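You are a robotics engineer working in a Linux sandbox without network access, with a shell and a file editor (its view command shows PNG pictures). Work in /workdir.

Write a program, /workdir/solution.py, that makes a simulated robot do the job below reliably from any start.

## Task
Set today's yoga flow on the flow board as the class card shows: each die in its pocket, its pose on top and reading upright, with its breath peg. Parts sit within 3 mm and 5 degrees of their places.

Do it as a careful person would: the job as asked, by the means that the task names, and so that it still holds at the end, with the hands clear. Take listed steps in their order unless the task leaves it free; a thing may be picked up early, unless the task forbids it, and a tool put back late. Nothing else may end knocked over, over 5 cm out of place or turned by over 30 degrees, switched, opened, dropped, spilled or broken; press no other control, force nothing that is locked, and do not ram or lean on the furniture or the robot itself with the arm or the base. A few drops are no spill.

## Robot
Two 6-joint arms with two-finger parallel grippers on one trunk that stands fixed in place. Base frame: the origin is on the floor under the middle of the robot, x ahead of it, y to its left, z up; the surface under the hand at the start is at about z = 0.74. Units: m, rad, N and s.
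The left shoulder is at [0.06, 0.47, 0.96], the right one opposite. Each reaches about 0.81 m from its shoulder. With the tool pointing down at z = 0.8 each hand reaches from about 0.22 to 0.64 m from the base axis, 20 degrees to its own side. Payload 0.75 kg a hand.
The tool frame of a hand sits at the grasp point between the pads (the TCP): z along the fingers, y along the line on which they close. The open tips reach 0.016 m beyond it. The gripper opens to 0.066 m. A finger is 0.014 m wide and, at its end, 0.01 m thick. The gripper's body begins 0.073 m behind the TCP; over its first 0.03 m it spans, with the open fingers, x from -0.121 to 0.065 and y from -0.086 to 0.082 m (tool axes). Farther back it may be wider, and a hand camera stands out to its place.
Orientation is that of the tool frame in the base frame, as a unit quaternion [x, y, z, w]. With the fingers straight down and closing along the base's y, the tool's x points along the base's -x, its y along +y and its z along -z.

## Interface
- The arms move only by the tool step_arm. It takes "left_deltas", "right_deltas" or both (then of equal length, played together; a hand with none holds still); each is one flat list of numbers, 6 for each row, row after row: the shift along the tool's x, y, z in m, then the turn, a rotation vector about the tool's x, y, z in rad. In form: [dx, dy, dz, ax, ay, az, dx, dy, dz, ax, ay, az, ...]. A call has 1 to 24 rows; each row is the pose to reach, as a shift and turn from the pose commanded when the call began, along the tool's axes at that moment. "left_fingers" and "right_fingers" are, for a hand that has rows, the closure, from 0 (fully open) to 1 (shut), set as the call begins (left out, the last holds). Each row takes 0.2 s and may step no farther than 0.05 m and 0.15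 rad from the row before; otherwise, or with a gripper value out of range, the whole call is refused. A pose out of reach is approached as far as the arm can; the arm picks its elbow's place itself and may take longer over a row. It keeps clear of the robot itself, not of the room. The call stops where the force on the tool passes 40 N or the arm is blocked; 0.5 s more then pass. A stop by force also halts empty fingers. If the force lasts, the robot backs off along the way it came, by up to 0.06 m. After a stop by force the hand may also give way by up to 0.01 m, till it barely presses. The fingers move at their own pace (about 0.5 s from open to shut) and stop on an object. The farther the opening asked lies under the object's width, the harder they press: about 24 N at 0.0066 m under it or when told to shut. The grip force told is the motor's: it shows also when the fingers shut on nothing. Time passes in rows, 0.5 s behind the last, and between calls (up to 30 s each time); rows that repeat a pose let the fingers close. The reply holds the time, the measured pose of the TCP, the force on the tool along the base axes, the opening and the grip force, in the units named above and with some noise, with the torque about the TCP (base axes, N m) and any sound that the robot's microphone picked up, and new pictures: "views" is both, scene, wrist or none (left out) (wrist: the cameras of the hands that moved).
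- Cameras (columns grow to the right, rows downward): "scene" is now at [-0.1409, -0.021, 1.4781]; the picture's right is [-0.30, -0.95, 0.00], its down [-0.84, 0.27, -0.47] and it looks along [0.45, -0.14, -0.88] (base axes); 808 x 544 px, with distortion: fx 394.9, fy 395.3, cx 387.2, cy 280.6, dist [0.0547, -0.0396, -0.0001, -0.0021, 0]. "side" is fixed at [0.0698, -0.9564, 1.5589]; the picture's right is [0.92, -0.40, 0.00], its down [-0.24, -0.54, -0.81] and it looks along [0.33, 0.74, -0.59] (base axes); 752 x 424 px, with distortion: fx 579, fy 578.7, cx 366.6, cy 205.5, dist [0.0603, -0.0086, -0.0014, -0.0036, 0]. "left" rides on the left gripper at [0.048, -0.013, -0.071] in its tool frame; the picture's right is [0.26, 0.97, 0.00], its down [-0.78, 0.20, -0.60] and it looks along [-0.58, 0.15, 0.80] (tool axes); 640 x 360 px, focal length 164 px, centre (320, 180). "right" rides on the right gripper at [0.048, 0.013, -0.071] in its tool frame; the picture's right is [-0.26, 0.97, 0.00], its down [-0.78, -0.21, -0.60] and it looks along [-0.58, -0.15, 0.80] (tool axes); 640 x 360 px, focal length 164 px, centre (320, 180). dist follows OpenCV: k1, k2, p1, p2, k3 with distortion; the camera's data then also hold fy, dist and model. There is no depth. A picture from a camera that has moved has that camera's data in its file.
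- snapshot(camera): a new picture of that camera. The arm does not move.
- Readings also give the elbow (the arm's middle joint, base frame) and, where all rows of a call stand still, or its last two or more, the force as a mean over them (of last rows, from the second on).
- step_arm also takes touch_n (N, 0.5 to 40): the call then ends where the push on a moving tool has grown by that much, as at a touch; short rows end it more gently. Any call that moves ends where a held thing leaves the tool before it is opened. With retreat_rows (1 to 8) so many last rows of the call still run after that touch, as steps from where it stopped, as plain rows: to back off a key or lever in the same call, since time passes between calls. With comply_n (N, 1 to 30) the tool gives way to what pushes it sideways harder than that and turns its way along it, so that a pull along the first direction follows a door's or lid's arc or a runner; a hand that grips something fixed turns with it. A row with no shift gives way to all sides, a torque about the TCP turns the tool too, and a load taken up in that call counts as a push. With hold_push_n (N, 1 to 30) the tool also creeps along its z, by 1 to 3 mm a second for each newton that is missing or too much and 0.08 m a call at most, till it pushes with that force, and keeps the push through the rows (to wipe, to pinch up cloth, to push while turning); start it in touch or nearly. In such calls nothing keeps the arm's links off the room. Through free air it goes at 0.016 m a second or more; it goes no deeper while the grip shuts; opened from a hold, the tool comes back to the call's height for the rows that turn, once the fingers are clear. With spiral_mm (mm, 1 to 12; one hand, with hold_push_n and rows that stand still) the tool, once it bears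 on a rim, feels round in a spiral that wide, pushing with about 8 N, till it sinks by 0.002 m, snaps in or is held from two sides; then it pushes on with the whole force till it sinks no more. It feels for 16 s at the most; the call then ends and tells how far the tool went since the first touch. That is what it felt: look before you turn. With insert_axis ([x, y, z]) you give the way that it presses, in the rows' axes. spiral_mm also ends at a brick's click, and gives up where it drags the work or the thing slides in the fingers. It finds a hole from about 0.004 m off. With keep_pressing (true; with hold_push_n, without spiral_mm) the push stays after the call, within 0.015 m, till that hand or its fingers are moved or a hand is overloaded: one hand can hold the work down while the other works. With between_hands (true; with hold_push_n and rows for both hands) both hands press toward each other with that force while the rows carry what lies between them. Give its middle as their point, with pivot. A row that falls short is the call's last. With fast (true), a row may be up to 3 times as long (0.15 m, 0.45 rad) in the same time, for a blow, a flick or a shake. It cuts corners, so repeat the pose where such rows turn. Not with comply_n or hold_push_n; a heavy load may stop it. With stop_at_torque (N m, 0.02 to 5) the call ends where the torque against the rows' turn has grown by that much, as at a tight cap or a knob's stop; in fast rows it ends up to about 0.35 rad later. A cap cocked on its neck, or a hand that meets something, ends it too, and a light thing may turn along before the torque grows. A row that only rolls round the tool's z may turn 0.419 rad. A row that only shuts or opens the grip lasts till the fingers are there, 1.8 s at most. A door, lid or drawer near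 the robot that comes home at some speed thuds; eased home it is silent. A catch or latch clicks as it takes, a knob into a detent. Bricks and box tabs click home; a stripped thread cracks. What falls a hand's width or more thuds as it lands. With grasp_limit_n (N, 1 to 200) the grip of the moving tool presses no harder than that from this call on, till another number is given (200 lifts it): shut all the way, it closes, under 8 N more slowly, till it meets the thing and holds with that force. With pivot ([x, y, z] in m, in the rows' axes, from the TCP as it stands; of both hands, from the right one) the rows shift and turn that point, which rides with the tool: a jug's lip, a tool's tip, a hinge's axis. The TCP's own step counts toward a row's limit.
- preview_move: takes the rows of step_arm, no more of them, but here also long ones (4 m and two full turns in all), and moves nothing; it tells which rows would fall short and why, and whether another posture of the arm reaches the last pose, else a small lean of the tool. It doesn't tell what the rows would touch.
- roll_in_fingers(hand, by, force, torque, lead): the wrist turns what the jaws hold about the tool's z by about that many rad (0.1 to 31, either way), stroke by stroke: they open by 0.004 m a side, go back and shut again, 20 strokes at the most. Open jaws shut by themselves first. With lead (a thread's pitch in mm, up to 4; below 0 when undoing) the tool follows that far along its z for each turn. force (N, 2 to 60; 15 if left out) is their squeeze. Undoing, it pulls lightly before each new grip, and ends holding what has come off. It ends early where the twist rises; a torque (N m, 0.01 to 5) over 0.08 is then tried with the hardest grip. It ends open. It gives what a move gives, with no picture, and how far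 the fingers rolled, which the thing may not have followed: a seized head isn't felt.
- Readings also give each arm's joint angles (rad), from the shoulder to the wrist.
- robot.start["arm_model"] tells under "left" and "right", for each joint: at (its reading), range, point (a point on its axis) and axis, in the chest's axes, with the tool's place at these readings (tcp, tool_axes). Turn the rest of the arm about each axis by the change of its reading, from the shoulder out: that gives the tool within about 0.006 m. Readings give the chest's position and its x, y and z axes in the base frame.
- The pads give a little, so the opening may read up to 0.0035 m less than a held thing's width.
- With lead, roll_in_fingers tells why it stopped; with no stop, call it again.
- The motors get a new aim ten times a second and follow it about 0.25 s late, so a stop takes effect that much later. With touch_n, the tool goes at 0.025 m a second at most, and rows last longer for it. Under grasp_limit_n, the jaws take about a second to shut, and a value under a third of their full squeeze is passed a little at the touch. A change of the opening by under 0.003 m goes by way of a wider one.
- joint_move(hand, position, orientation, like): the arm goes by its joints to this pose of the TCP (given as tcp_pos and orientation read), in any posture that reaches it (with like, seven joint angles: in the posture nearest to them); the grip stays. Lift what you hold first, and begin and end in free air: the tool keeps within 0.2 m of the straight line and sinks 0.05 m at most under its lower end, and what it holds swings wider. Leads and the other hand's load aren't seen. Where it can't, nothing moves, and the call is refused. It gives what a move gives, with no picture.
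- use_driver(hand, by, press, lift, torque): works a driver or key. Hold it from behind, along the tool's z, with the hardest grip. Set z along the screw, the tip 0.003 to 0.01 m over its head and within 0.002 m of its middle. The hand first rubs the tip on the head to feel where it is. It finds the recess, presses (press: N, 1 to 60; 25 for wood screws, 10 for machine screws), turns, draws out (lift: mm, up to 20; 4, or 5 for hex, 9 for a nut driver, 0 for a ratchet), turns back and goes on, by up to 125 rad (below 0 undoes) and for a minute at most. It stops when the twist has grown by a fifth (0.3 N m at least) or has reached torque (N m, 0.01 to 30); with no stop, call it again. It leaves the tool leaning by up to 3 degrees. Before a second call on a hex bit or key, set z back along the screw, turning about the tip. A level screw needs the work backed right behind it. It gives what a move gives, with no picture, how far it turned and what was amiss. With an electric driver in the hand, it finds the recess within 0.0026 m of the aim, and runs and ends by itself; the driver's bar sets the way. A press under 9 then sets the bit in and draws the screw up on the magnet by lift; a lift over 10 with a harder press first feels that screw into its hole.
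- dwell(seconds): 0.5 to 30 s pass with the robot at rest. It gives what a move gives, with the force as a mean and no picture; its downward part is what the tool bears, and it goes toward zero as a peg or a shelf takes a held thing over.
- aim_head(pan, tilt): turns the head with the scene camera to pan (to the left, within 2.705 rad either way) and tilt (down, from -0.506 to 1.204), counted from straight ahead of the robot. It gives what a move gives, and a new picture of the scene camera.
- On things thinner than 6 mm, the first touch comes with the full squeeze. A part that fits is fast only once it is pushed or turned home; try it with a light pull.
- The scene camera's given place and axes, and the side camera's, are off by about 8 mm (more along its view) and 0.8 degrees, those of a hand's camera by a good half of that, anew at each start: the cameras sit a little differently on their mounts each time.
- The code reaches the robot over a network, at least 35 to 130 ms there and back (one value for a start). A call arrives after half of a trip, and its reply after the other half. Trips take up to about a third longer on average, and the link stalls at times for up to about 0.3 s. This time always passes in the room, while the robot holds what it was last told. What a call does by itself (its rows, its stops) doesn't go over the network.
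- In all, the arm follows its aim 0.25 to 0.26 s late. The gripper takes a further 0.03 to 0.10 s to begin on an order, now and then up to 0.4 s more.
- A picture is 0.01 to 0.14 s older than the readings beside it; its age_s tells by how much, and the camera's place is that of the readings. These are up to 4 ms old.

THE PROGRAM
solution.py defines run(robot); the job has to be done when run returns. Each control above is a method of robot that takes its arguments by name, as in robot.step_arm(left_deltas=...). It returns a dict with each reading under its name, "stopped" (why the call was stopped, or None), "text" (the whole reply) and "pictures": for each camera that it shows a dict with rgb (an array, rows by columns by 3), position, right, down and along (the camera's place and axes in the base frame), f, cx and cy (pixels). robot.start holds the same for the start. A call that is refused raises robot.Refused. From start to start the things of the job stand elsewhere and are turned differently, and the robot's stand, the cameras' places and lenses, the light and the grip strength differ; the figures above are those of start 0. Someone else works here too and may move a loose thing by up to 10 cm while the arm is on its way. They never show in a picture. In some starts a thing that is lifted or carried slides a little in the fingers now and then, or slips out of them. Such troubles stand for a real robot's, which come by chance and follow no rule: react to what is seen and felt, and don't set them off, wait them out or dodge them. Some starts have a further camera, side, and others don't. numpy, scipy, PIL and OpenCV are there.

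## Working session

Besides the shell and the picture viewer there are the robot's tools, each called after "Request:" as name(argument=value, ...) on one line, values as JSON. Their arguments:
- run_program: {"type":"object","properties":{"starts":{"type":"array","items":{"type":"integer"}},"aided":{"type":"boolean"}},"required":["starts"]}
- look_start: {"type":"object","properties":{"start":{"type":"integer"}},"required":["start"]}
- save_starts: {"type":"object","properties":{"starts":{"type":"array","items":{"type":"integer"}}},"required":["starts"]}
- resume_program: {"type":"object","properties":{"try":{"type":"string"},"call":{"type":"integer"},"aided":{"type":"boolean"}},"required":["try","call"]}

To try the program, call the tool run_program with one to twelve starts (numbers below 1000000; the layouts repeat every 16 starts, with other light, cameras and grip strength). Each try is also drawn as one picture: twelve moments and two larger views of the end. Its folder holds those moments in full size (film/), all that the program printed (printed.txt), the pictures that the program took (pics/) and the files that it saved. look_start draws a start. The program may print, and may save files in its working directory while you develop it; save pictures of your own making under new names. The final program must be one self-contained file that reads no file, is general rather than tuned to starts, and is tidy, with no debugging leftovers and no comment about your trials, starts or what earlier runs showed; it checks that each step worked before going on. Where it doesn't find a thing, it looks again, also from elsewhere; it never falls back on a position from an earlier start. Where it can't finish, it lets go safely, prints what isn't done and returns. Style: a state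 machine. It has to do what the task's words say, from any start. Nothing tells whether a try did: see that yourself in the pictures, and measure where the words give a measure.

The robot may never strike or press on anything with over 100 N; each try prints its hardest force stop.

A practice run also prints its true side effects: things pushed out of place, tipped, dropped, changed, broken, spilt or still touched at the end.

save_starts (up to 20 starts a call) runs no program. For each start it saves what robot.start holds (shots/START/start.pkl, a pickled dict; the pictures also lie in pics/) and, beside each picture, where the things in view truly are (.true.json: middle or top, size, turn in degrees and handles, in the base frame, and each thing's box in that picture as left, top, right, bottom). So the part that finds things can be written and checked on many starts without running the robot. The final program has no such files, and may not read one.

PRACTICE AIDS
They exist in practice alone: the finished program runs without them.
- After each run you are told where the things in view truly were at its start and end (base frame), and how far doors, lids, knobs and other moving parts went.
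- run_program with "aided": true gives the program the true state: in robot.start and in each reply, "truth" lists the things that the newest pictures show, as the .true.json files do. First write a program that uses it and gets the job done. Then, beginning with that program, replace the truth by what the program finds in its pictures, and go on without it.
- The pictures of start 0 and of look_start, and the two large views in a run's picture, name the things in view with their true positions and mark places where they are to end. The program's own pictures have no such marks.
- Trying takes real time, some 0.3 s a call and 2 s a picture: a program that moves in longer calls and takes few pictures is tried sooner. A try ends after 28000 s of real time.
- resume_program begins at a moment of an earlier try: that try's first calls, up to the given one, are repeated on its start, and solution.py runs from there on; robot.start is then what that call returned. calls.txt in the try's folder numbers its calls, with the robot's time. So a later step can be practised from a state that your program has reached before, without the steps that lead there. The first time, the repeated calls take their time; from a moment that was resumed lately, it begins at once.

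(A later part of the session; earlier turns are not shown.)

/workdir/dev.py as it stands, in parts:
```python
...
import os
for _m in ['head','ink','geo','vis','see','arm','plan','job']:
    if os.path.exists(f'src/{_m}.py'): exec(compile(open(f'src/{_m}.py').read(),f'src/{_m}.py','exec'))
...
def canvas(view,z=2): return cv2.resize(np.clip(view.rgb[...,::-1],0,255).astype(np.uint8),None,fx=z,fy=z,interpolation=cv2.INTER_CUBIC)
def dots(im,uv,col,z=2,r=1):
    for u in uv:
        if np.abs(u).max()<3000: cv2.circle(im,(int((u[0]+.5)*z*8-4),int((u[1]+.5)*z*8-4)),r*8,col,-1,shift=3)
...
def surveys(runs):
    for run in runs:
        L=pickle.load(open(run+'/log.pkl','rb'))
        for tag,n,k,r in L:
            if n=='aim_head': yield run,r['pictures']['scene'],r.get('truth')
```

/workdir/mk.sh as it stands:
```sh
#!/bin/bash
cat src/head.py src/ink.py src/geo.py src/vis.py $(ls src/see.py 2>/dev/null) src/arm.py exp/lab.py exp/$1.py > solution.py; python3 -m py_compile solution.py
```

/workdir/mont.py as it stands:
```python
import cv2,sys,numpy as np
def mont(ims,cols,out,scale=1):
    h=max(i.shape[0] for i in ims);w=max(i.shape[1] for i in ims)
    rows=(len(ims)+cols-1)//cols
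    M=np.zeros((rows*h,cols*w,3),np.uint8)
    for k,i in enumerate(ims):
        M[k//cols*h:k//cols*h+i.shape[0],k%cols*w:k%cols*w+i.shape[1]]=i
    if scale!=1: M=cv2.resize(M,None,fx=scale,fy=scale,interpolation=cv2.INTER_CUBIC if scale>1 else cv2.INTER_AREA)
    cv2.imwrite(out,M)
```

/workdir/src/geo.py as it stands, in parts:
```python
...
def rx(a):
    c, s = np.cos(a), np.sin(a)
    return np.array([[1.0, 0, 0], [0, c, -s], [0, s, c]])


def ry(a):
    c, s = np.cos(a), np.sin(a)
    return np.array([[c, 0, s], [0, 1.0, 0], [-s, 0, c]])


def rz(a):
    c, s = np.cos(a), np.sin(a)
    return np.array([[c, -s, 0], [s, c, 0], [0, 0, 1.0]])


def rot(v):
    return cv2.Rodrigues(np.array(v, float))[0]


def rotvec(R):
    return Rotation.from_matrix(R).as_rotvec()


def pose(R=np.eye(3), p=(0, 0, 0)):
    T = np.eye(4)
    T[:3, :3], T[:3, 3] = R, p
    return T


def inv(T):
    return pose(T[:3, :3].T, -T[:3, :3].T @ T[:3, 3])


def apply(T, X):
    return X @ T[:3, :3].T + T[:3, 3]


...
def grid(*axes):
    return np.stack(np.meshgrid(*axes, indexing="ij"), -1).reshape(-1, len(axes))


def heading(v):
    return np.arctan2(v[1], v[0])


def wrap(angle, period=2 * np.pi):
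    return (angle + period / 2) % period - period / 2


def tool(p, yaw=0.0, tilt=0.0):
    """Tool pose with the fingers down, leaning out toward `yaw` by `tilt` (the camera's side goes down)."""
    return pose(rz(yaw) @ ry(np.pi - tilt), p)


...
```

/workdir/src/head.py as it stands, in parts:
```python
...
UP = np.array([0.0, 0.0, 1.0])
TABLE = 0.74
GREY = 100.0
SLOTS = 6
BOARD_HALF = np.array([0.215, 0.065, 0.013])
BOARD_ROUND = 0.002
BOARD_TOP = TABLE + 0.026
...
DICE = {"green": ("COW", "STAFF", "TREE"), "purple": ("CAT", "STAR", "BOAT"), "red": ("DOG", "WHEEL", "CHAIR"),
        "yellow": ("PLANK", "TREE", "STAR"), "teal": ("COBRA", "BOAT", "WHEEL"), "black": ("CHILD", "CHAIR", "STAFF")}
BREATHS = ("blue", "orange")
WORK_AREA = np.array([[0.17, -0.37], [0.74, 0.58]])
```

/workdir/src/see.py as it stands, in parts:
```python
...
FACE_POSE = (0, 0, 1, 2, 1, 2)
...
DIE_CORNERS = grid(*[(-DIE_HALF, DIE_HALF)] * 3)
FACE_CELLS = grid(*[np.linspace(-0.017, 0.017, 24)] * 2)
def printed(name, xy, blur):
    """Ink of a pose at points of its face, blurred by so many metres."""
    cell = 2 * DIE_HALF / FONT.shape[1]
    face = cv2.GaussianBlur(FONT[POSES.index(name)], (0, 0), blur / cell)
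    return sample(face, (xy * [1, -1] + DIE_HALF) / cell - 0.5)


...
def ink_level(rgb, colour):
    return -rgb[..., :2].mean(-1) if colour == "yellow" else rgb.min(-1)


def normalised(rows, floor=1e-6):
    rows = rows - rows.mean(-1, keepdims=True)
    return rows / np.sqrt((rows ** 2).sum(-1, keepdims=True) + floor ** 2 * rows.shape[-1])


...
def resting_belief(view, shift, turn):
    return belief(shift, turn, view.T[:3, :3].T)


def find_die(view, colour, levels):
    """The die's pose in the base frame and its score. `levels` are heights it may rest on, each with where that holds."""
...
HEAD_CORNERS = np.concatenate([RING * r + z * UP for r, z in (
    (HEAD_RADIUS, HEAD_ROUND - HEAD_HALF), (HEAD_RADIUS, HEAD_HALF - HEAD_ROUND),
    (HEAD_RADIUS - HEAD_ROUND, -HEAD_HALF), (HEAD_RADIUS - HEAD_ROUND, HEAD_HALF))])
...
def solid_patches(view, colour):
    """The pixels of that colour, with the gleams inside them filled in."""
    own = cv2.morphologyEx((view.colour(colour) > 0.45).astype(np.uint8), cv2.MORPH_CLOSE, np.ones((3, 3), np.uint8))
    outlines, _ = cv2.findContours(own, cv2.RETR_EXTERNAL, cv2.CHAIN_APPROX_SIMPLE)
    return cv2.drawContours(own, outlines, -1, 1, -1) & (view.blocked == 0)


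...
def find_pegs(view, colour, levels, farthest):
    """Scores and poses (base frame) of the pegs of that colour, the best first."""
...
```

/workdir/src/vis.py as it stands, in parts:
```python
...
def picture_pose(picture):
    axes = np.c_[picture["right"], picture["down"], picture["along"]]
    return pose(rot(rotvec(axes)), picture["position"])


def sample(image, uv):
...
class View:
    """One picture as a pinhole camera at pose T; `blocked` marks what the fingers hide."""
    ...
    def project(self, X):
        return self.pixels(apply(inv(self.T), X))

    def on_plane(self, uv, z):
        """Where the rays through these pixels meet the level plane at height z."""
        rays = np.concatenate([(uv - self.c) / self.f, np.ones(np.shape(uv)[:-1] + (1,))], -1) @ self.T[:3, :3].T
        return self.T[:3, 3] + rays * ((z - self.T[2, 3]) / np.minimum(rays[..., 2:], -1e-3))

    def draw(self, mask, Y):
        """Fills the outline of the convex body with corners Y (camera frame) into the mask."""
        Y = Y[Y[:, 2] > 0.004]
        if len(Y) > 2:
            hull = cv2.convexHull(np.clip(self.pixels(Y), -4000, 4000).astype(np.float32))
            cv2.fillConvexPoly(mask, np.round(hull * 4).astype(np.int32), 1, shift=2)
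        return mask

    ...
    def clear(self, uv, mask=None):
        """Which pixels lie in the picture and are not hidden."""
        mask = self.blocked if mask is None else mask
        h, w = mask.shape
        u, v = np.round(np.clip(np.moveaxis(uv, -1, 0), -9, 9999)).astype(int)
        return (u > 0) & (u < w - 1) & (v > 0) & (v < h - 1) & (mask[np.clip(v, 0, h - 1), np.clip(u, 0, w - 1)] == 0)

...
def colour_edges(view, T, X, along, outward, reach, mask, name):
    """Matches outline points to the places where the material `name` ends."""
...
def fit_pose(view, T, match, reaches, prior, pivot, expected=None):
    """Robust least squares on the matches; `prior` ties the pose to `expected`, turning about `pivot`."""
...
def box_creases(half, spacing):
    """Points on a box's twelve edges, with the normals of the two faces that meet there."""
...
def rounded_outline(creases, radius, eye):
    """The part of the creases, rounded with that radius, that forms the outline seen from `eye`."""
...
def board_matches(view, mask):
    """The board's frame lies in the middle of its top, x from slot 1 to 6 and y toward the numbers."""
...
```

View /workdir/v/a.png

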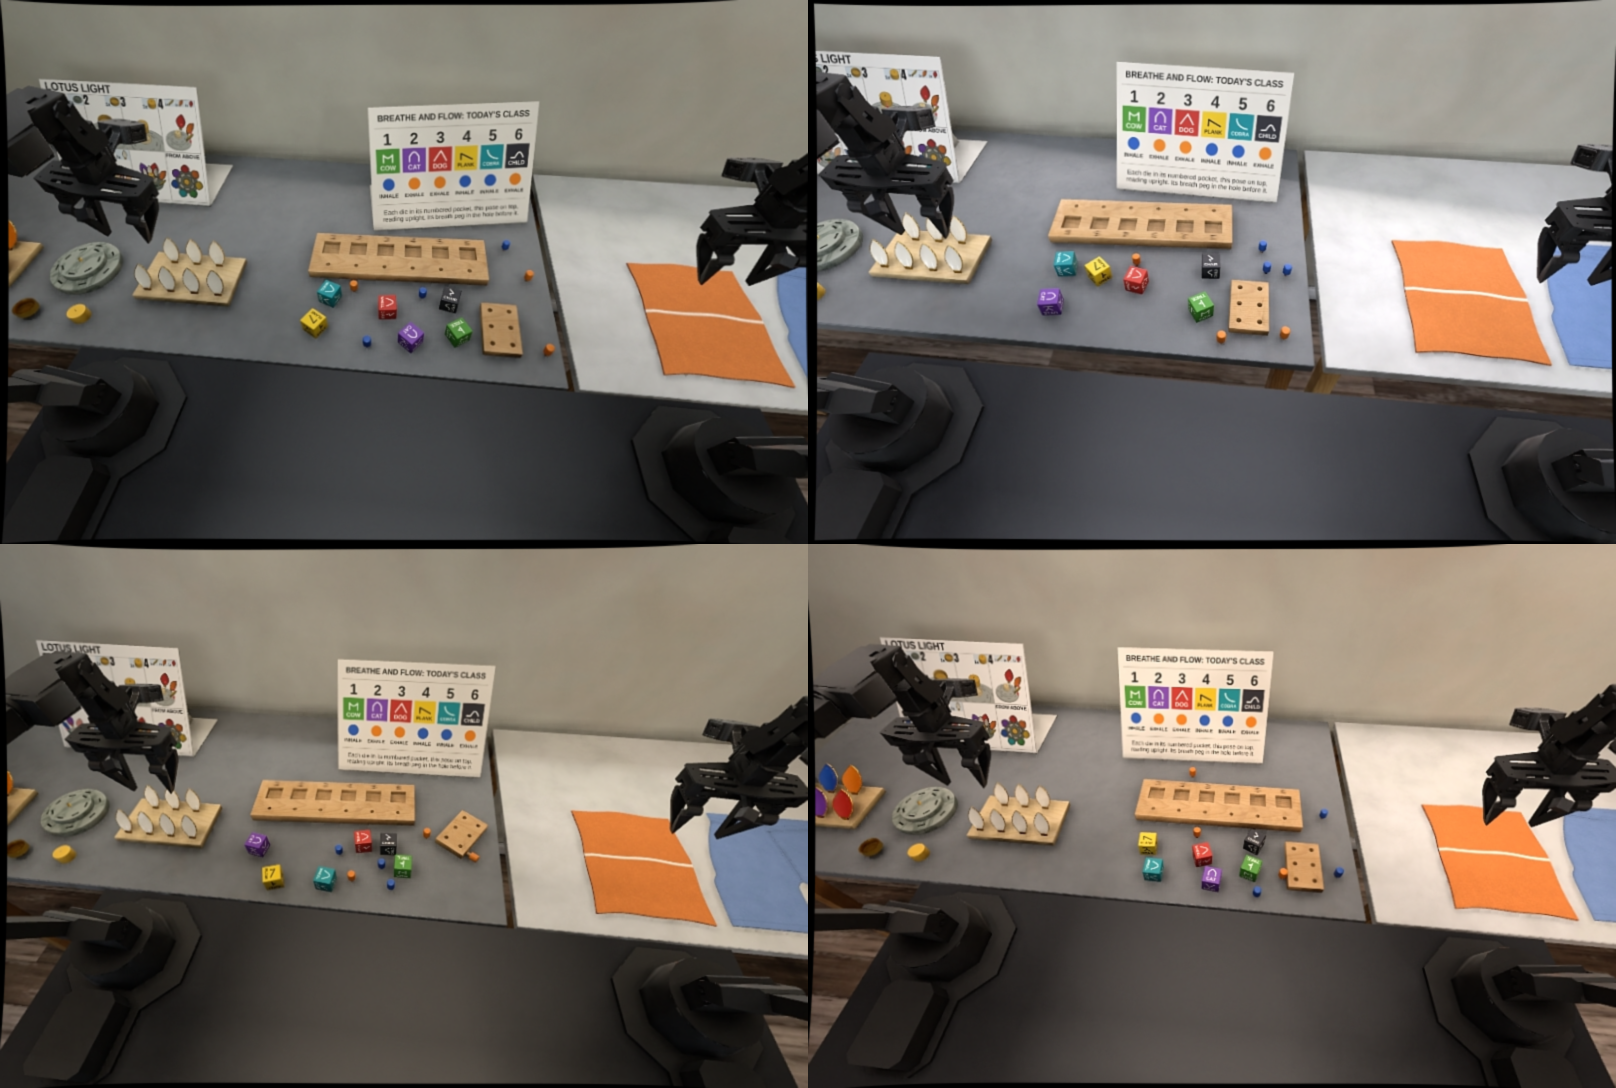

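View /workdir/v/b.png

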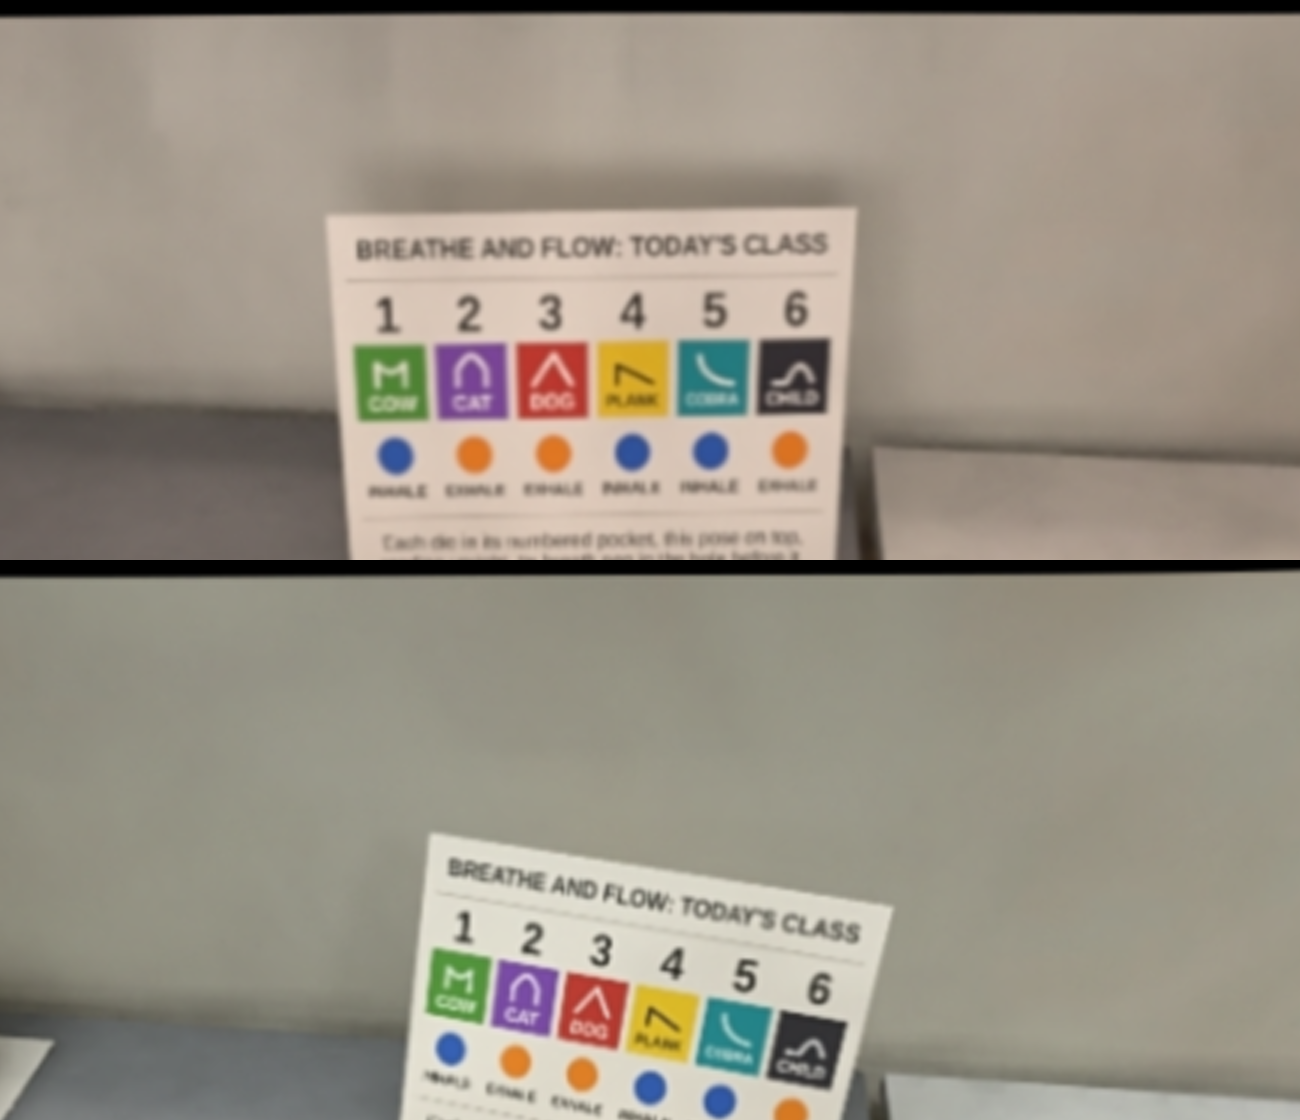

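```bash
cd /workdir; python3 - <<'E'
from dev import *
for run,p,truth in surveys(sorted(glob.glob('runs/008_*'))):
    v=View(p,picture_pose(p))
    for t in truth:
        if 'card' in t['name'] or (run.endswith('16') and not ('die' in t['name'] or 'breath' in t['name'])): print(run[-2:],{k:x for k,x in t.items() if k!='box'})
names={}
for s in range(16):
    for f in glob.glob(f'shots/{s}/pics/*.true.json'):
        d=json.load(open(f))
        for t in (d if isinstance(d,list) else d['things']): names.setdefault(t['name'],{})[s]=t
print(list(names))
for s in range(16):
    print(s,[(n,names[n][s]['centre'],names[n][s]['yaw']) for n in names if ('card' in n or 'holder' in n or 'stand' in n or 'rack' in n) and s in names[n]])
E
```

```text
16 {'name': 'flow board', 'centre': [0.526, 0.035, 0.753], 'size': [0.43, 0.13, 0.026], 'yaw': -88.0, 'tilt': 0, 'foot_top_z': [0.74, 0.766]}
16 {'name': 'white petal', 'centre': [0.379, 0.439, 0.784], 'size': [0.036, 0.021, 0.077], 'yaw': -90.0, 'tilt': 2, 'foot_top_z': [0.745, 0.823]}
16 {'name': 'white petal', 'centre': [0.379, 0.495, 0.784], 'size': [0.036, 0.021, 0.077], 'yaw': -90.0, 'tilt': 2, 'foot_top_z': [0.745, 0.823]}
16 {'name': 'white petal', 'centre': [0.379, 0.551, 0.784], 'size': [0.036, 0.021, 0.077], 'yaw': -90.0, 'tilt': 2, 'foot_top_z': [0.745, 0.823]}
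['flow board', 'green pose die', 'purple pose die', 'red pose die', 'yellow pose die', 'teal pose die', 'black pose die', 'blue breath peg', 'orange breath peg', 'peg holder', 'white petal']
0 [('peg holder', [0.345, -0.2, 0.75], -90.0)]
1 [('peg holder', [0.395, -0.05, 0.75], -90.0)]
2 [('peg holder', [0.395, -0.15, 0.75], -90.0)]
3 [('peg holder', [0.395, -0.1, 0.75], -90.0)]
4 [('peg holder', [0.395, -0.05, 0.75], -90.0)]
5 [('peg holder', [0.345, -0.2, 0.75], -90.0)]
6 [('peg holder', [0.459, -0.134, 0.75], -124.0)]
7 [('peg holder', [0.345, -0.1, 0.75], -90.0)]
8 [('peg holder', [0.345, -0.1, 0.75], -90.0)]
9 [('peg holder', [0.395, -0.05, 0.75], -90.0)]
10 [('peg holder', [0.409, -0.119, 0.75], -90.0)]
11 [('peg holder', [0.395, -0.05, 0.75], -90.0)]
12 [('peg holder', [0.395, -0.05, 0.75], -90.0)]
13 [('peg holder', [0.395, -0.05, 0.75], -90.0)]
14 [('peg holder', [0.345, -0.2, 0.75], -90.0)]
15 [('peg holder', [0.395, -0.05, 0.75], -90.0)]
```

```bash
cd /workdir; cat > t29.py <<'E'
from dev import *
from scipy.optimize import least_squares
ims=[]
for run,p,truth in surveys(sorted(glob.glob('runs/008_*'))):
    v=View(p,picture_pose(p)); px=sample(v.rgb,v.project(grid(np.arange(.3,.62,.01),np.arange(-.3,.38,.01),[TABLE]))); ch=px/px.sum(1,keepdims=True)
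    g=GREY/np.median(px[np.abs(ch-1/3).max(1)<.07],0); v=View(p,picture_pose(p),g)
    D=[]
    for c in BREATHS:
        n,lab,st,ce=cv2.connectedComponentsWithStats(solid_patches(v,c))
        for i in range(1,n):
            if 40<st[i,4]<250 and v.on_plane(ce[i],.86)[0]>.68 and abs(v.on_plane(ce[i],.86)[1])<.35: D.append((ce[i],c,st[i,4]))
    D.sort(key=lambda d:d[0][0]); U=np.array([d[0] for d in D])
    val=v.rgb.min(2); seed=tuple(((U[2]+U[3])/2).astype(int)); w=val[seed[1],seed[0]]
    m=(val>.85*w).astype(np.uint8); m=cv2.morphologyEx(m,cv2.MORPH_OPEN,np.ones((2,2))); lab=cv2.connectedComponents(m)[1]; m=(lab==lab[seed[1],seed[0]]).astype(np.uint8)
    q=cv2.approxPolyDP(cv2.convexHull(cv2.findNonZero(m)),6,True)[:,0].astype(float)
    im=canvas(v,2); dots(im,U,(0,255,0),2,2); dots(im,q,(0,0,255),2,3); ims.append(im[:520,560:1260])
    if len(q)!=4 or len(U)!=6: print(run,len(q),len(U)); continue
    q=q[np.argsort(q[:,1])]; q=np.r_[sorted(q[:2].tolist()),sorted(q[2:].tolist())]
    def res(x):
        C=pose(rz(x[2])@ry(x[3]),[x[0],x[1],TABLE]); X=np.r_[[[0,x[4]/2,x[5]],[0,-x[4]/2,x[5]],[0,x[4]/2,0],[0,-x[4]/2,0]],[[0,(2.5-k)*x[6],x[7]] for k in range(6)]]
        return (v.project(apply(C,X))-np.r_[q,U]).ravel()
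    r=least_squares(res,[.73,-.08,0,.25,.35,.27,.055,.11]); x=r.x
    print(run[-2:],x[:2]*1e3,np.degrees(x[2:4]),x[4:]*1e3,np.abs(r.fun).max().round(1),[d[2] for d in D],w)
mont(ims,3,'v/a.png',.8)
E
python3 t29.py
```

```text
16 [680.  -86.7] [  9.2  28.6] [ 419.3  300.9   67.2  117.9] 0.5 [np.int32(90), np.int32(92), np.int32(88), np.int32(88), np.int32(88), np.int32(81)] 169.61537
17 [ 754.4   69.9] [  6.9  27.2] [ 413.4  296.3   66.6  116.2] 0.8 [np.int32(94), np.int32(89), np.int32(89), np.int32(93), np.int32(95), np.int32(85)] 222.20691
19 [ 731.7   58.6] [-12.7  30.6] [ 428.8  302.2   68.8  117. ] 0.8 [np.int32(67), np.int32(63), np.int32(65), np.int32(75), np.int32(77), np.int32(75)] 168.31415
20 [ 757.9   95.7] [-2.2 29.8] [ 421.9  297.4   67.3  115.3] 0.6 [np.int32(95), np.int32(84), np.int32(89), np.int32(100), np.int32(102), np.int32(89)] 161.42365
22 [ 671.1   22.1] [  0.9  29.7] [ 415.1  295.8   66.4  116. ] 0.7 [np.int32(73), np.int32(71), np.int32(71), np.int32(77), np.int32(74), np.int32(71)] 171.23158
23 [ 690.7  179.9] [-1.1 30.1] [ 419.2  298.4   67.2  116.1] 0.8 [np.int32(98), np.int32(98), np.int32(97), np.int32(99), np.int32(103), np.int32(102)] 188.76585
runs/008_start25 4 4
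30 [ 718.9  101.8] [  1.9  29.3] [ 423.   302.3   67.6  118. ] 0.6 [np.int32(70), np.int32(63), np.int32(66), np.int32(69), np.int32(74), np.int32(71)] 173.54443
```

View /workdir/v/a.png

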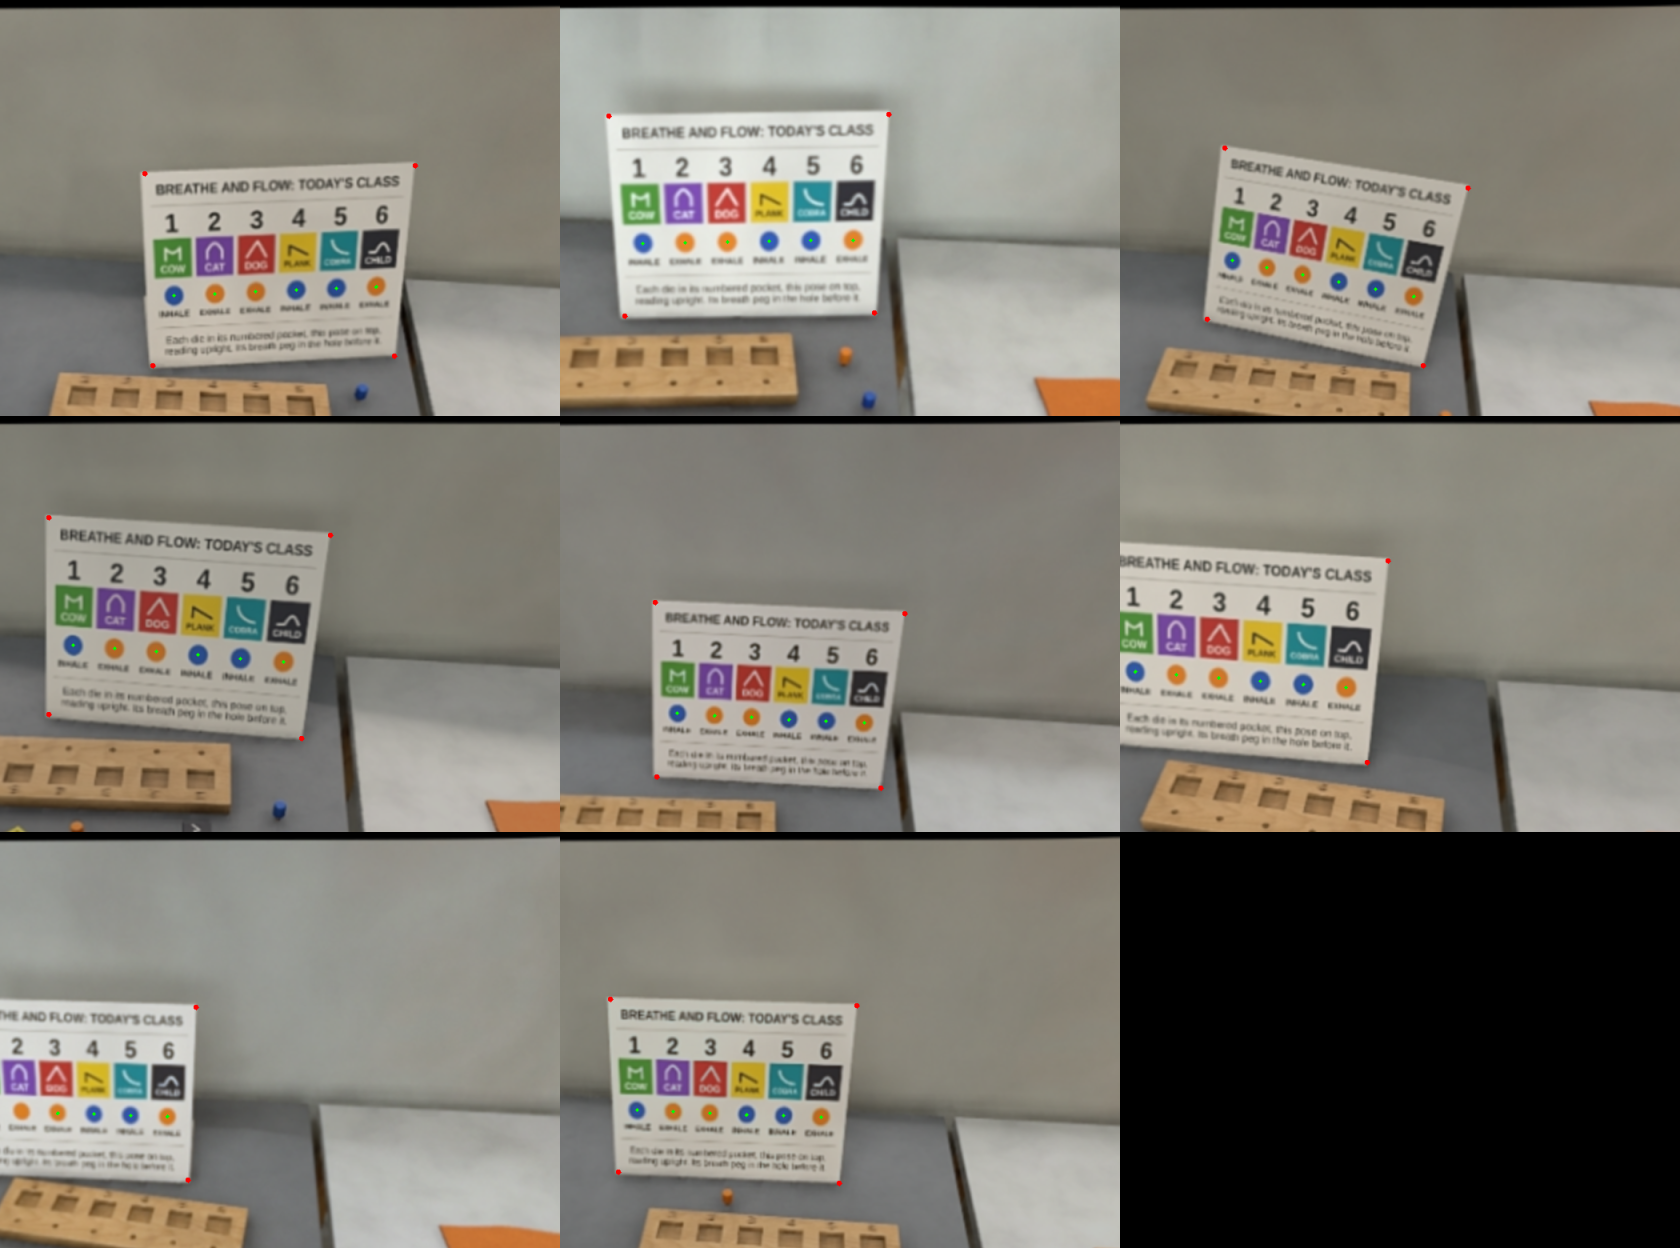

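```bash
cd /workdir
cat >> src/head.py <<'E'
HOLDER_HALF = np.array([0.04, 0.062, 0.01])
CARD_WIDTH, CARD_LENGTH, CARD_LEAN, CARD_PITCH, CARD_DOTS, CARD_TILES, CARD_SCALE = 0.42, 0.3, 0.52, 0.0672, 0.1165, 0.174, 1.5
E
cat > src/survey.py <<'E'


# ---------------------------------------------------------------- the table from above

def table_gain(view):
    """Gains of the colour channels that make the bare table neutral grey."""
    uv = view.project(grid(np.arange(0.3, 0.62, 0.01), np.arange(-0.3, 0.38, 0.01), [TABLE]))
    rgb = sample(view.rgb, uv[view.clear(uv)]) + 1
    plain = (np.abs(rgb / rgb.sum(1, keepdims=True) - 1 / 3).max(1) < 0.07) & (rgb.mean(1) > 45)
    return GREY / np.median(rgb[plain] if plain.sum() > 20 else rgb, 0)


def top_view(view, picture, z):
    """A grid of level points at height z over the work area, and the picture's values there."""
    xs, ys = (np.arange(low - 0.05, high + 0.1, 0.005) for low, high in WORK_AREA.T)
    points = grid(xs, ys, [z]).reshape(len(xs), len(ys), 3)
    uv = view.project(points)
    return points, sample(picture, uv) * view.clear(uv)


def corners_of(half):
    """Corners of a box whose frame lies in the middle of its top."""
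    return grid((-half[0], half[0]), (-half[1], half[1]), (-2 * half[2], 0))


def slab_guess(view, wood, half):
    """Where a slab of this size shows best as wood with none round it: score and pose of its top."""
    points, plan = top_view(view, wood, TABLE + 2 * half[2])
    steps = np.arange(-50, 51) * 0.005
    best = (-1.0, None)
    for yaw in np.arange(60) * np.pi / 60:
        outside = (np.abs(grid(steps, steps) @ rz(yaw)[:2, :2]) - half[:2]).max(1).reshape(len(steps), -1)
        inside, ring = outside < 0, (outside > 0.002) & (outside < 0.03)
        _, score, _, (j, i) = cv2.minMaxLoc(cv2.filter2D(plan, -1, inside / inside.sum() - ring / ring.sum(), borderType=0))
        if score > best[0]:
            best = (score, pose(rz(yaw), points[i, j]))
    return best


def find_board(view, lean):
    """The fit of the board, for each way round that it may lie, the better first; `lean` is the doubt of the camera."""
    score, W = slab_guess(view, view.colour("wood"), BOARD_HALF)
    if score < 0.35:
        return []
    fits = []
    for turn in (0, np.pi):
        T = inv(view.T) @ W @ pose(rz(turn))
        prior = resting_belief(view, (0.02, 0.02, lean), (lean, lean, 0.1))
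        fits.append(fit_pose(view, T, board_matches(view, view.blocked), (5, 4, 3, 2, 2), prior, T[:3, 3]))
    return sorted(fits, key=lambda fit: -fit.count)


def find_woodwork(view, known):
    """The peg holder's pose (or None) and the outlines of any other wooden things, given the corners of the known things."""
    hidden = np.zeros_like(view.blocked)
    for corners in known:
        view.draw(hidden, apply(inv(view.T), corners))
    wood = view.colour("wood") * (cv2.dilate(hidden, np.ones((5, 5), np.uint8)) == 0)
    score, holder = slab_guess(view, wood, HOLDER_HALF)
    if score > 0.55:
        creases = box_creases(HOLDER_HALF - BOARD_ROUND, 0.005)
        creases[0] -= HOLDER_HALF[2] * UP
        T = inv(view.T) @ holder

        def match(T, reach):
            return colour_edges(view, T, *rounded_outline(creases, BOARD_ROUND, inv(T)[:3, 3]), reach, hidden, "wood")
        holder = view.T @ fit_pose(view, T, match, (5, 3, 2), resting_belief(view, (0.02, 0.02, 0.001), (0.003, 0.003, 0.1)), T[:3, 3]).T
        wood = wood * (view.draw(np.zeros_like(hidden), apply(inv(view.T) @ holder, corners_of(HOLDER_HALF * 1.1))) == 0)
    points, plan = top_view(view, wood, TABLE + 0.01)
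    solid = cv2.morphologyEx(((plan > 0.5) & (points[..., 0] > 0.28)).astype(np.uint8), cv2.MORPH_CLOSE, np.ones((3, 3), np.uint8))
    count, labels, stats, _ = cv2.connectedComponentsWithStats(cv2.morphologyEx(solid, cv2.MORPH_OPEN, np.ones((5, 5), np.uint8)))
    return holder if score > 0.55 else None, [points[labels == k] for k in range(1, count) if stats[k, cv2.CC_STAT_AREA] > 40]


# ---------------------------------------------------------------- the class card

def dot_row(view):
    """The six breath dots from left to right, as places and colours, or None."""
    height = TABLE + CARD_DOTS * np.cos(CARD_LEAN)
    dots = []
    for colour in BREATHS:
        _, _, stats, middles = cv2.connectedComponentsWithStats(solid_patches(view, colour))
        for area, p in zip(stats[1:, cv2.CC_STAT_AREA], view.on_plane(middles[1:], height)):
            if 0.02 < np.sqrt(area) * apply(inv(view.T), p)[2] / view.f[0] < 0.045:
                dots.append((p, colour))
    places = np.array([p for p, _ in dots])
    for first in places:
        for last in places:
            if abs(np.linalg.norm(last - first) - (SLOTS - 1) * CARD_PITCH) < 0.025 and first[1] > last[1]:
                misses = np.linalg.norm(np.linspace(first, last, SLOTS)[:, None] - places, axis=-1)
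                if misses.min(1).max() < 0.008:
                    return [dots[k] for k in misses.argmin(1)]
    return None


def read_card(view):
    """The card's pose (x to the right, y up its face from its foot) and for each slot the die, its face and the breath."""
    dots = dot_row(view)
    if dots is None:
        return None, None
    places = np.array([p for p, _ in dots])
    card = pose(rz(heading(places[-1] - places[0])) @ rx(np.pi / 2 - CARD_LEAN), places.mean(0)) @ pose(p=(0, -CARD_DOTS, 0))
    shifts = grid(*[np.linspace(-0.006, 0.006, 9)] * 2, [0])
    flow = []
    for place, breath in dots:
        cells = np.c_[FACE_CELLS * CARD_SCALE + [0, CARD_TILES - CARD_DOTS], np.zeros(len(FACE_CELLS))] + shifts[:, None]
        uv = view.project(place + cells @ card[:3, :3].T)
        colour = max(DICE, key=lambda colour: sample(view.colour(colour), uv).mean())
        level = normalised(ink_level(sample(view.rgb, uv), colour))
        scores = [(level @ normalised(printed(name, FACE_CELLS, 0.0015))).max() for name in DICE[colour]]
        if max(scores) < 0.55:
            return None, None
        flow.append((colour, FACE_POSE.index(int(np.argmax(scores))), breath))
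    return (card, flow) if len({colour for colour, _, _ in flow}) == SLOTS else (None, None)
E
sed -i "s/'see','arm'/'see','survey','arm'/" dev.py; sed -i 's#\$(ls src/see.py 2>/dev/null)#src/see.py src/survey.py#' mk.sh
cat >> src/geo.py <<'E'
E
python3 - <<'E'
s=open('/workdir/src/geo.py').read()
s=s.replace('''def tool(p''','''def levelled(W):
    """The pose turned the least way that makes one of its axes vertical."""
    axis = W[:3, np.abs(W[2, :3]).argmax()]
    return pose(rot(np.cross(axis * np.sign(axis[2]), UP)) @ W[:3, :3], W[:3, 3])


def tool(p''')
open('/workdir/src/geo.py','w').write(s)
E
cat > t30.py <<'E'
from dev import *
inarea=lambda p:((p[...,:2]>WORK_AREA[0])&(p[...,:2]<WORK_AREA[1])).all(-1)
LV=[(TABLE,inarea)]; ims=[]
for run,p,truth in surveys(sorted(glob.glob('runs/008_*'))):
    t0=time.time(); v=View(p,picture_pose(p)); v=View(p,picture_pose(p),table_gain(v))
    fits=find_board(v,.012); W=v.T@fits[0].T; B=levelled(W); B[2,3]=BOARD_TOP; B[:3,3]=v.on_plane(v.project(W[:3,3]),BOARD_TOP); v.T=B@inv(fits[0].T)
    tb=[t for t in truth if 'board' in t['name']][0]; Bt=pose(rz(np.radians(tb['yaw'])),tb['centre'][:2]+[BOARD_TOP]); C=Bt@inv(B)
    print(run[-2:],[(f.count,round(f.support,2)) for f in fits],'board off',(B[:3,3]-Bt[:3,3])*1e3,np.degrees(rotvec(C[:3,:3])),'lean',np.degrees(rotvec(W[:3,:3]@B[:3,:3].T)),(W[2,3]-BOARD_TOP)*1e3)
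    card,flow=read_card(v); print('  card',None if card is None else (card[:3,3]*1e3,' '.join('%s%d%s'%(c[:2],f,b[0]) for c,f,b in flow)))
    known=[apply(B,corners_of(BOARD_HALF))]; out='  '
    for c in DICE:
        s,W=find_die(v,c,LV); t=[t for t in truth if t['name'].startswith(c+' pose')][0]
        if W is None: out+=c+' NONE '; continue
        known.append(apply(W,DIE_CORNERS)); out+='%s %.2f %s %d; '%(c[:2],s,((C@W)[:2,3]-t['centre'][:2])*1e3,np.degrees(wrap(heading((C@levelled(W))[:3,np.abs(W[2,:3]).argmin()])-np.radians(t['yaw']),np.pi/2)))
    print(out); out='  '
    for c in BREATHS:
        for s,W in find_pegs(v,c,LV,2):
            known.append(apply(W,HEAD_CORNERS))
            e=min(((C@W)[:2,3]-t['centre'][:2] for t in truth if t['name'].startswith(c+' breath')),key=np.linalg.norm); out+='%s %.2f %s %d; '%(c[0],s,e*1e3,np.degrees(np.arccos(W[2,2])))
    print(out)
    h,others=find_woodwork(v,known); t=[t for t in truth if 'holder' in t['name']][0]
    print('  holder',None if h is None else (((C@h)[:2,3]-t['centre'][:2])*1e3,np.degrees(wrap(heading((C@h)[:3,0])-np.radians(t['yaw']),np.pi)).round(1)),[(o.min(0)[:2]*1e3,o.max(0)[:2]*1e3) for o in others],'%.1fs'%(time.time()-t0))
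E
python3 t30.py
```

```text
16 [(337, np.float64(0.94)), (99, np.float64(0.27))] board off [  6.3  10.9   0. ] [-0.  -0.  -0.4] lean [ 0.2  0.   0. ] 6.749529158074918
  card (array([679.8, -86.2, 740. ]), 'gr0b pu0o re0o ye0b te0b bl0o')
  gr 0.84 [-0.6 -0.6] 0; pu 0.84 [-0.6  0.1] 0; re 0.90 [ 0.2 -0.2] 0; ye 0.83 [-0.2 -0.3] 0; te 0.82 [ 0.9  0.4] 0; bl 0.92 [-0.2 -0. ] 0; 
  b 0.88 [-0.7 -0.8] 0; b 0.83 [-1.4 -0.1] 0; b 0.78 [-0.5 -0.1] 0; o 0.76 [-1.3 -0.1] 0; o 0.71 [-0.3  0.1] 0; o 0.71 [-0.5 -0.7] 0; Traceback (most recent call last):
  File "/workdir/t30.py", line 21, in <module>
    h,others=find_woodwork(v,known); t=[t for t in truth if 'holder' in t['name']][0]
                                       ~~~~~~~~~~~~~~~~~~~~~~~~~~~~~~~~~~~~~~~~~~~^^^
IndexError: list index out of range
```

```bash
cd /workdir; cat >> dev.py <<'E'
def layout(s):
    out={}
    for f in sorted(glob.glob(f'shots/{s%16}/pics/*.true.json')):
        d=json.load(open(f))
        for t in (d if isinstance(d,list) else d['things']): out[(t['name'],tuple(t['centre']))]=t
    return list(out.values())
E
sed -i "s/t=\[t for t in truth if 'holder' in t\['name'\]\]\[0\]/t=[t for t in layout(int(run[-2:])) if 'holder' in t['name']][0]/" t30.py; python3 t30.py | sed 's/np.float64//g; s/array//g'
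```

```text
16 [(337, (0.94)), (99, (0.27))] board off [  6.3  10.9   0. ] [-0.  -0.  -0.4] lean [ 0.2  0.   0. ] 6.749529158074918
  card (([679.8, -86.2, 740. ]), 'gr0b pu0o re0o ye0b te0b bl0o')
  gr 0.84 [-0.6 -0.6] 0; pu 0.84 [-0.6  0.1] 0; re 0.90 [ 0.2 -0.2] 0; ye 0.83 [-0.2 -0.3] 0; te 0.82 [ 0.9  0.4] 0; bl 0.92 [-0.2 -0. ] 0; 
  b 0.88 [-0.7 -0.8] 0; b 0.83 [-1.4 -0.1] 0; b 0.78 [-0.5 -0.1] 0; o 0.76 [-1.3 -0.1] 0; o 0.71 [-0.3  0.1] 0; o 0.71 [-0.5 -0.7] 0; 
  holder (([-0.1, -0.1]), (-0.2)) [(([ 350.,  420.]), ([ 495.,  650.]))] 3.4s
17 [(322, (0.88)), (115, (0.32))] board off [ 11.9  10.5   0. ] [ 0.   0.  -0.9] lean [-0.1 -0.1  0. ] -3.319134822347136
  card (([ 753.6,   69.5,  740. ]), 'gr0b pu0o re0o ye0b te0b bl0o')
  gr 0.86 [ 0.7 -0.1] 0; pu 0.90 [ 0.   0.4] 0; re 0.90 [ 0.5 -0.3] -1; ye 0.65 [ 1.   0.3] 0; te 0.82 [ 0.   0.6] 1; bl 0.71 [-0.3  0.2] -4; 
  b 0.90 [-1.3  0.1] 0; b 0.80 [-1.4  0.4] 0; b 0.79 [-0.7 -0.2] 0; o 0.78 [-0.6 -1. ] 0; o 0.76 [-1.1  0.7] 0; o 0.71 [-1.1 -0.5] 0; 
  holder (([ 0.4, -0.1]), (-0.1)) [(([ 340., -420.]), ([ 645., -370.])), (([ 405.,  565.]), ([ 545.,  675.]))] 3.1s
19 [(352, (0.96)), (111, (0.3))] board off [ 2.9  9.5  0. ] [-0.  -0.   0.3] lean [ 0.4  0.1  0. ] 13.747075091807282
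  card (([ 727.8,   60. ,  740. ]), 'gr0b pu0o re0o ye0b te0b bl0o')
  gr 0.82 [-1.7 -0.7] 0; pu 0.86 [-1.2  0.8] 2; re 0.86 [ 0.1  0.9] 1; ye 0.78 [-0.7  0.2] 0; te 0.82 [-1.9 -0.1] 1; bl 0.87 [-1.1 -0.3] 0; 
  b 0.86 [-2.1 -1. ] 0; b 0.85 [-2.7 -1.1] 0; b 0.74 [-2.3  0.2] 0; o 0.63 [-1.7 -0.4] 0; o 0.61 [-1.3 -1. ] 0; o 0.58 [-1.9 -0.1] 0; 
  holder (([-0.2, -0.7]), (-0.7)) [(([ 405.,  520.]), ([ 545.,  675.]))] 3.3s
20 [(330, (0.9)), (191, (0.52))] board off [ 6.7 -0.6 -0. ] [-0.   0.  -0.1] lean [ 0.2 -0.2  0. ] 0.6452839451944747
  card (([ 755.5,   95.9,  740. ]), 'gr0b pu0o re0o ye0b te0b bl0o')
  gr 0.87 [-0.6 -0.9] 0; pu 0.86 [-0.5  0.1] 0; re 0.87 [ 0.   0.7] 0; ye 0.83 [-1.1 -0.2] -1; te 0.83 [-0.5  0.1] 0; bl 0.92 [-0.1 -0.9] 5; 
  b 0.78 [-0.  -0.6] 0; b 0.77 [-1.3  0.2] 0; b 0.76 [-0.8 -0.4] 0; o 0.60 [-0.9 -0.7] 0; o 0.57 [-0.7 -1.3] 0; o 0.56 [-0.8  0.2] 0; 
  holder (([ 0.9, -1.2]), (-0.1)) [(([ 330., -420.]), ([ 630., -380.])), (([ 400.,  560.]), ([ 545.,  675.]))] 3.1s
22 [(362, (0.98)), (117, (0.32))] board off [-6.1  7.1  0. ] [-0.  -0.   0.8] lean [ 0.2  0.4 -0. ] -5.480444217050073
  card (([ 674.6,   21.6,  740. ]), 'gr0b pu0o re0o ye0b te0b bl0o')
  gr 0.86 [ 0.4 -2.9] 0; pu 0.82 [-2.8 -1.4] 1; re 0.88 [-1.2 -2.5] 0; ye 0.81 [-2.6 -3. ] 1; te 0.75 [-1.6 -2.8] 1; bl 0.90 [ 0.4 -2.3] -3; 
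  b 0.97 [-0.9 -2.9] 0; b 0.77 [-0.9 -3. ] 0; b 0.72 [-2. -3.] 0; o 0.58 [-1.6 -2.9] 0; o 0.58 [-0.1 -1.8] 0; o 0.51 [-0.7 -6.5] 90; 
  holder (([ 3.2, -1.9]), (0.6)) [(([ 340.,  515.]), ([ 480.,  675.]))] 3.0s
23 [(327, (0.91)), (120, (0.34))] board off [ 1.3 -5.7  0. ] [-0.   0.   0.6] lean [ 0.  -0.1  0. ] -0.0313587364070278
  card (([ 689.7,  180.7,  740. ]), 'gr0b pu0o re0o ye0b te0b bl0o')
  gr 0.89 [ 0.5 -0.7] 0; pu 0.87 [-1.3 -0.2] 0; re 0.89 [-0.8 -0.2] 1; ye 0.86 [-2.3 -1.9] 0; te 0.82 [-1.1 -0.8] 0; bl 0.91 [-0.1 -0.9] -5; 
  b 0.92 [-0.8 -1.3] 0; b 0.91 [-0.5 -1.5] 0; b 0.88 [ 0.5 -0.5] 0; o 0.71 [-0.5 -0.6] 0; o 0.71 [-0.2 -1.3] 0; o 0.59 [ 0.6 -6.4] 89; 
  holder (([ 1. , -1.9]), (-0.5)) [(([ 350.,  505.]), ([ 490.,  675.]))] 3.0s
25 [(353, (0.93)), (195, (0.52))] board off [ 5.8  0.6  0. ] [ 0.  -0.  -0.6] lean [-0.2  0.1 -0. ] 5.477517772712326
  card (([ 706.6,  271.3,  740. ]), 'gr0b pu0o re0o ye0b te0b bl0o')
  gr 0.85 [-0.3  1.2] 0; pu 0.79 [ 1.   1.5] 2; re 0.89 [-0.3  0.4] 0; ye 0.72 [ 0.   0.6] -2; te 0.83 [-0.4  1.9] 1; bl 0.78 [-0.2  0.2] 0; 
  b 0.85 [-1.6  0.7] 0; o 0.75 [-1.   0.6] 0; o 0.66 [-1.6 -0.5] 0; o 0.64 [-1.2  0.4] 0; 
  holder (([ 0. , -0.1]), (-0.3)) [(([ 330., -420.]), ([ 630., -380.])), (([ 400.,  555.]), ([ 540.,  675.]))] 3.0s
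30 [(350, (0.98)), (128, (0.36))] board off [ 17.6   0.3   0. ] [ 0.  0.  0.] lean [-0.  -0.3 -0. ] 3.7226710957301012
  card (([ 718. ,  101.9,  740. ]), 'gr0b pu0o re0o ye0b te0b bl0o')
  gr 0.86 [-1.4  0.8] 1; pu 0.84 [-2.2  0. ] 2; re 0.82 [-1.3  0.2] 0; ye 0.79 [-1.9  0.4] 2; te 0.78 [-1.5  0.8] 1; bl 0.87 [-0.5 -0.1] 0; 
  b 0.83 [-3.   0.3] 0; b 0.76 [ 0.3 -0.4] 0; b 0.75 [-2.6  0.3] 0; o 0.78 [-2.1  0.3] 0; o 0.55 [ 0.2 -0. ] 0; o 0.55 [-2.4 -0.5] 0; 
  holder (([-0.7,  0.1]), (-0.1)) [(([ 365.,  410.]), ([ 505.,  635.]))] 3.0s
```

```bash
cd /workdir; cat > t31.py <<'E'
from dev import *
ims=[]
for run,p,truth in surveys(['runs/008_start25','runs/008_start20']):
    v=View(p,picture_pose(p)); v=View(p,picture_pose(p),table_gain(v)); c=v.project(np.array([.38,0,.75])).astype(int)*4
    w=np.s_[c[1]-300:c[1]+300,c[0]-450:c[0]+500]
    ims.append(canvas(v,4)[w]); m=np.dstack([v.colour('blue'),v.colour('grey')*.3,v.colour('orange')]); ims.append(cv2.resize((m*255).astype(np.uint8),None,fx=4,fy=4)[w])
mont(ims,2,'v/a.png',1)
E
python3 t31.py
```

```text
(no output)
```

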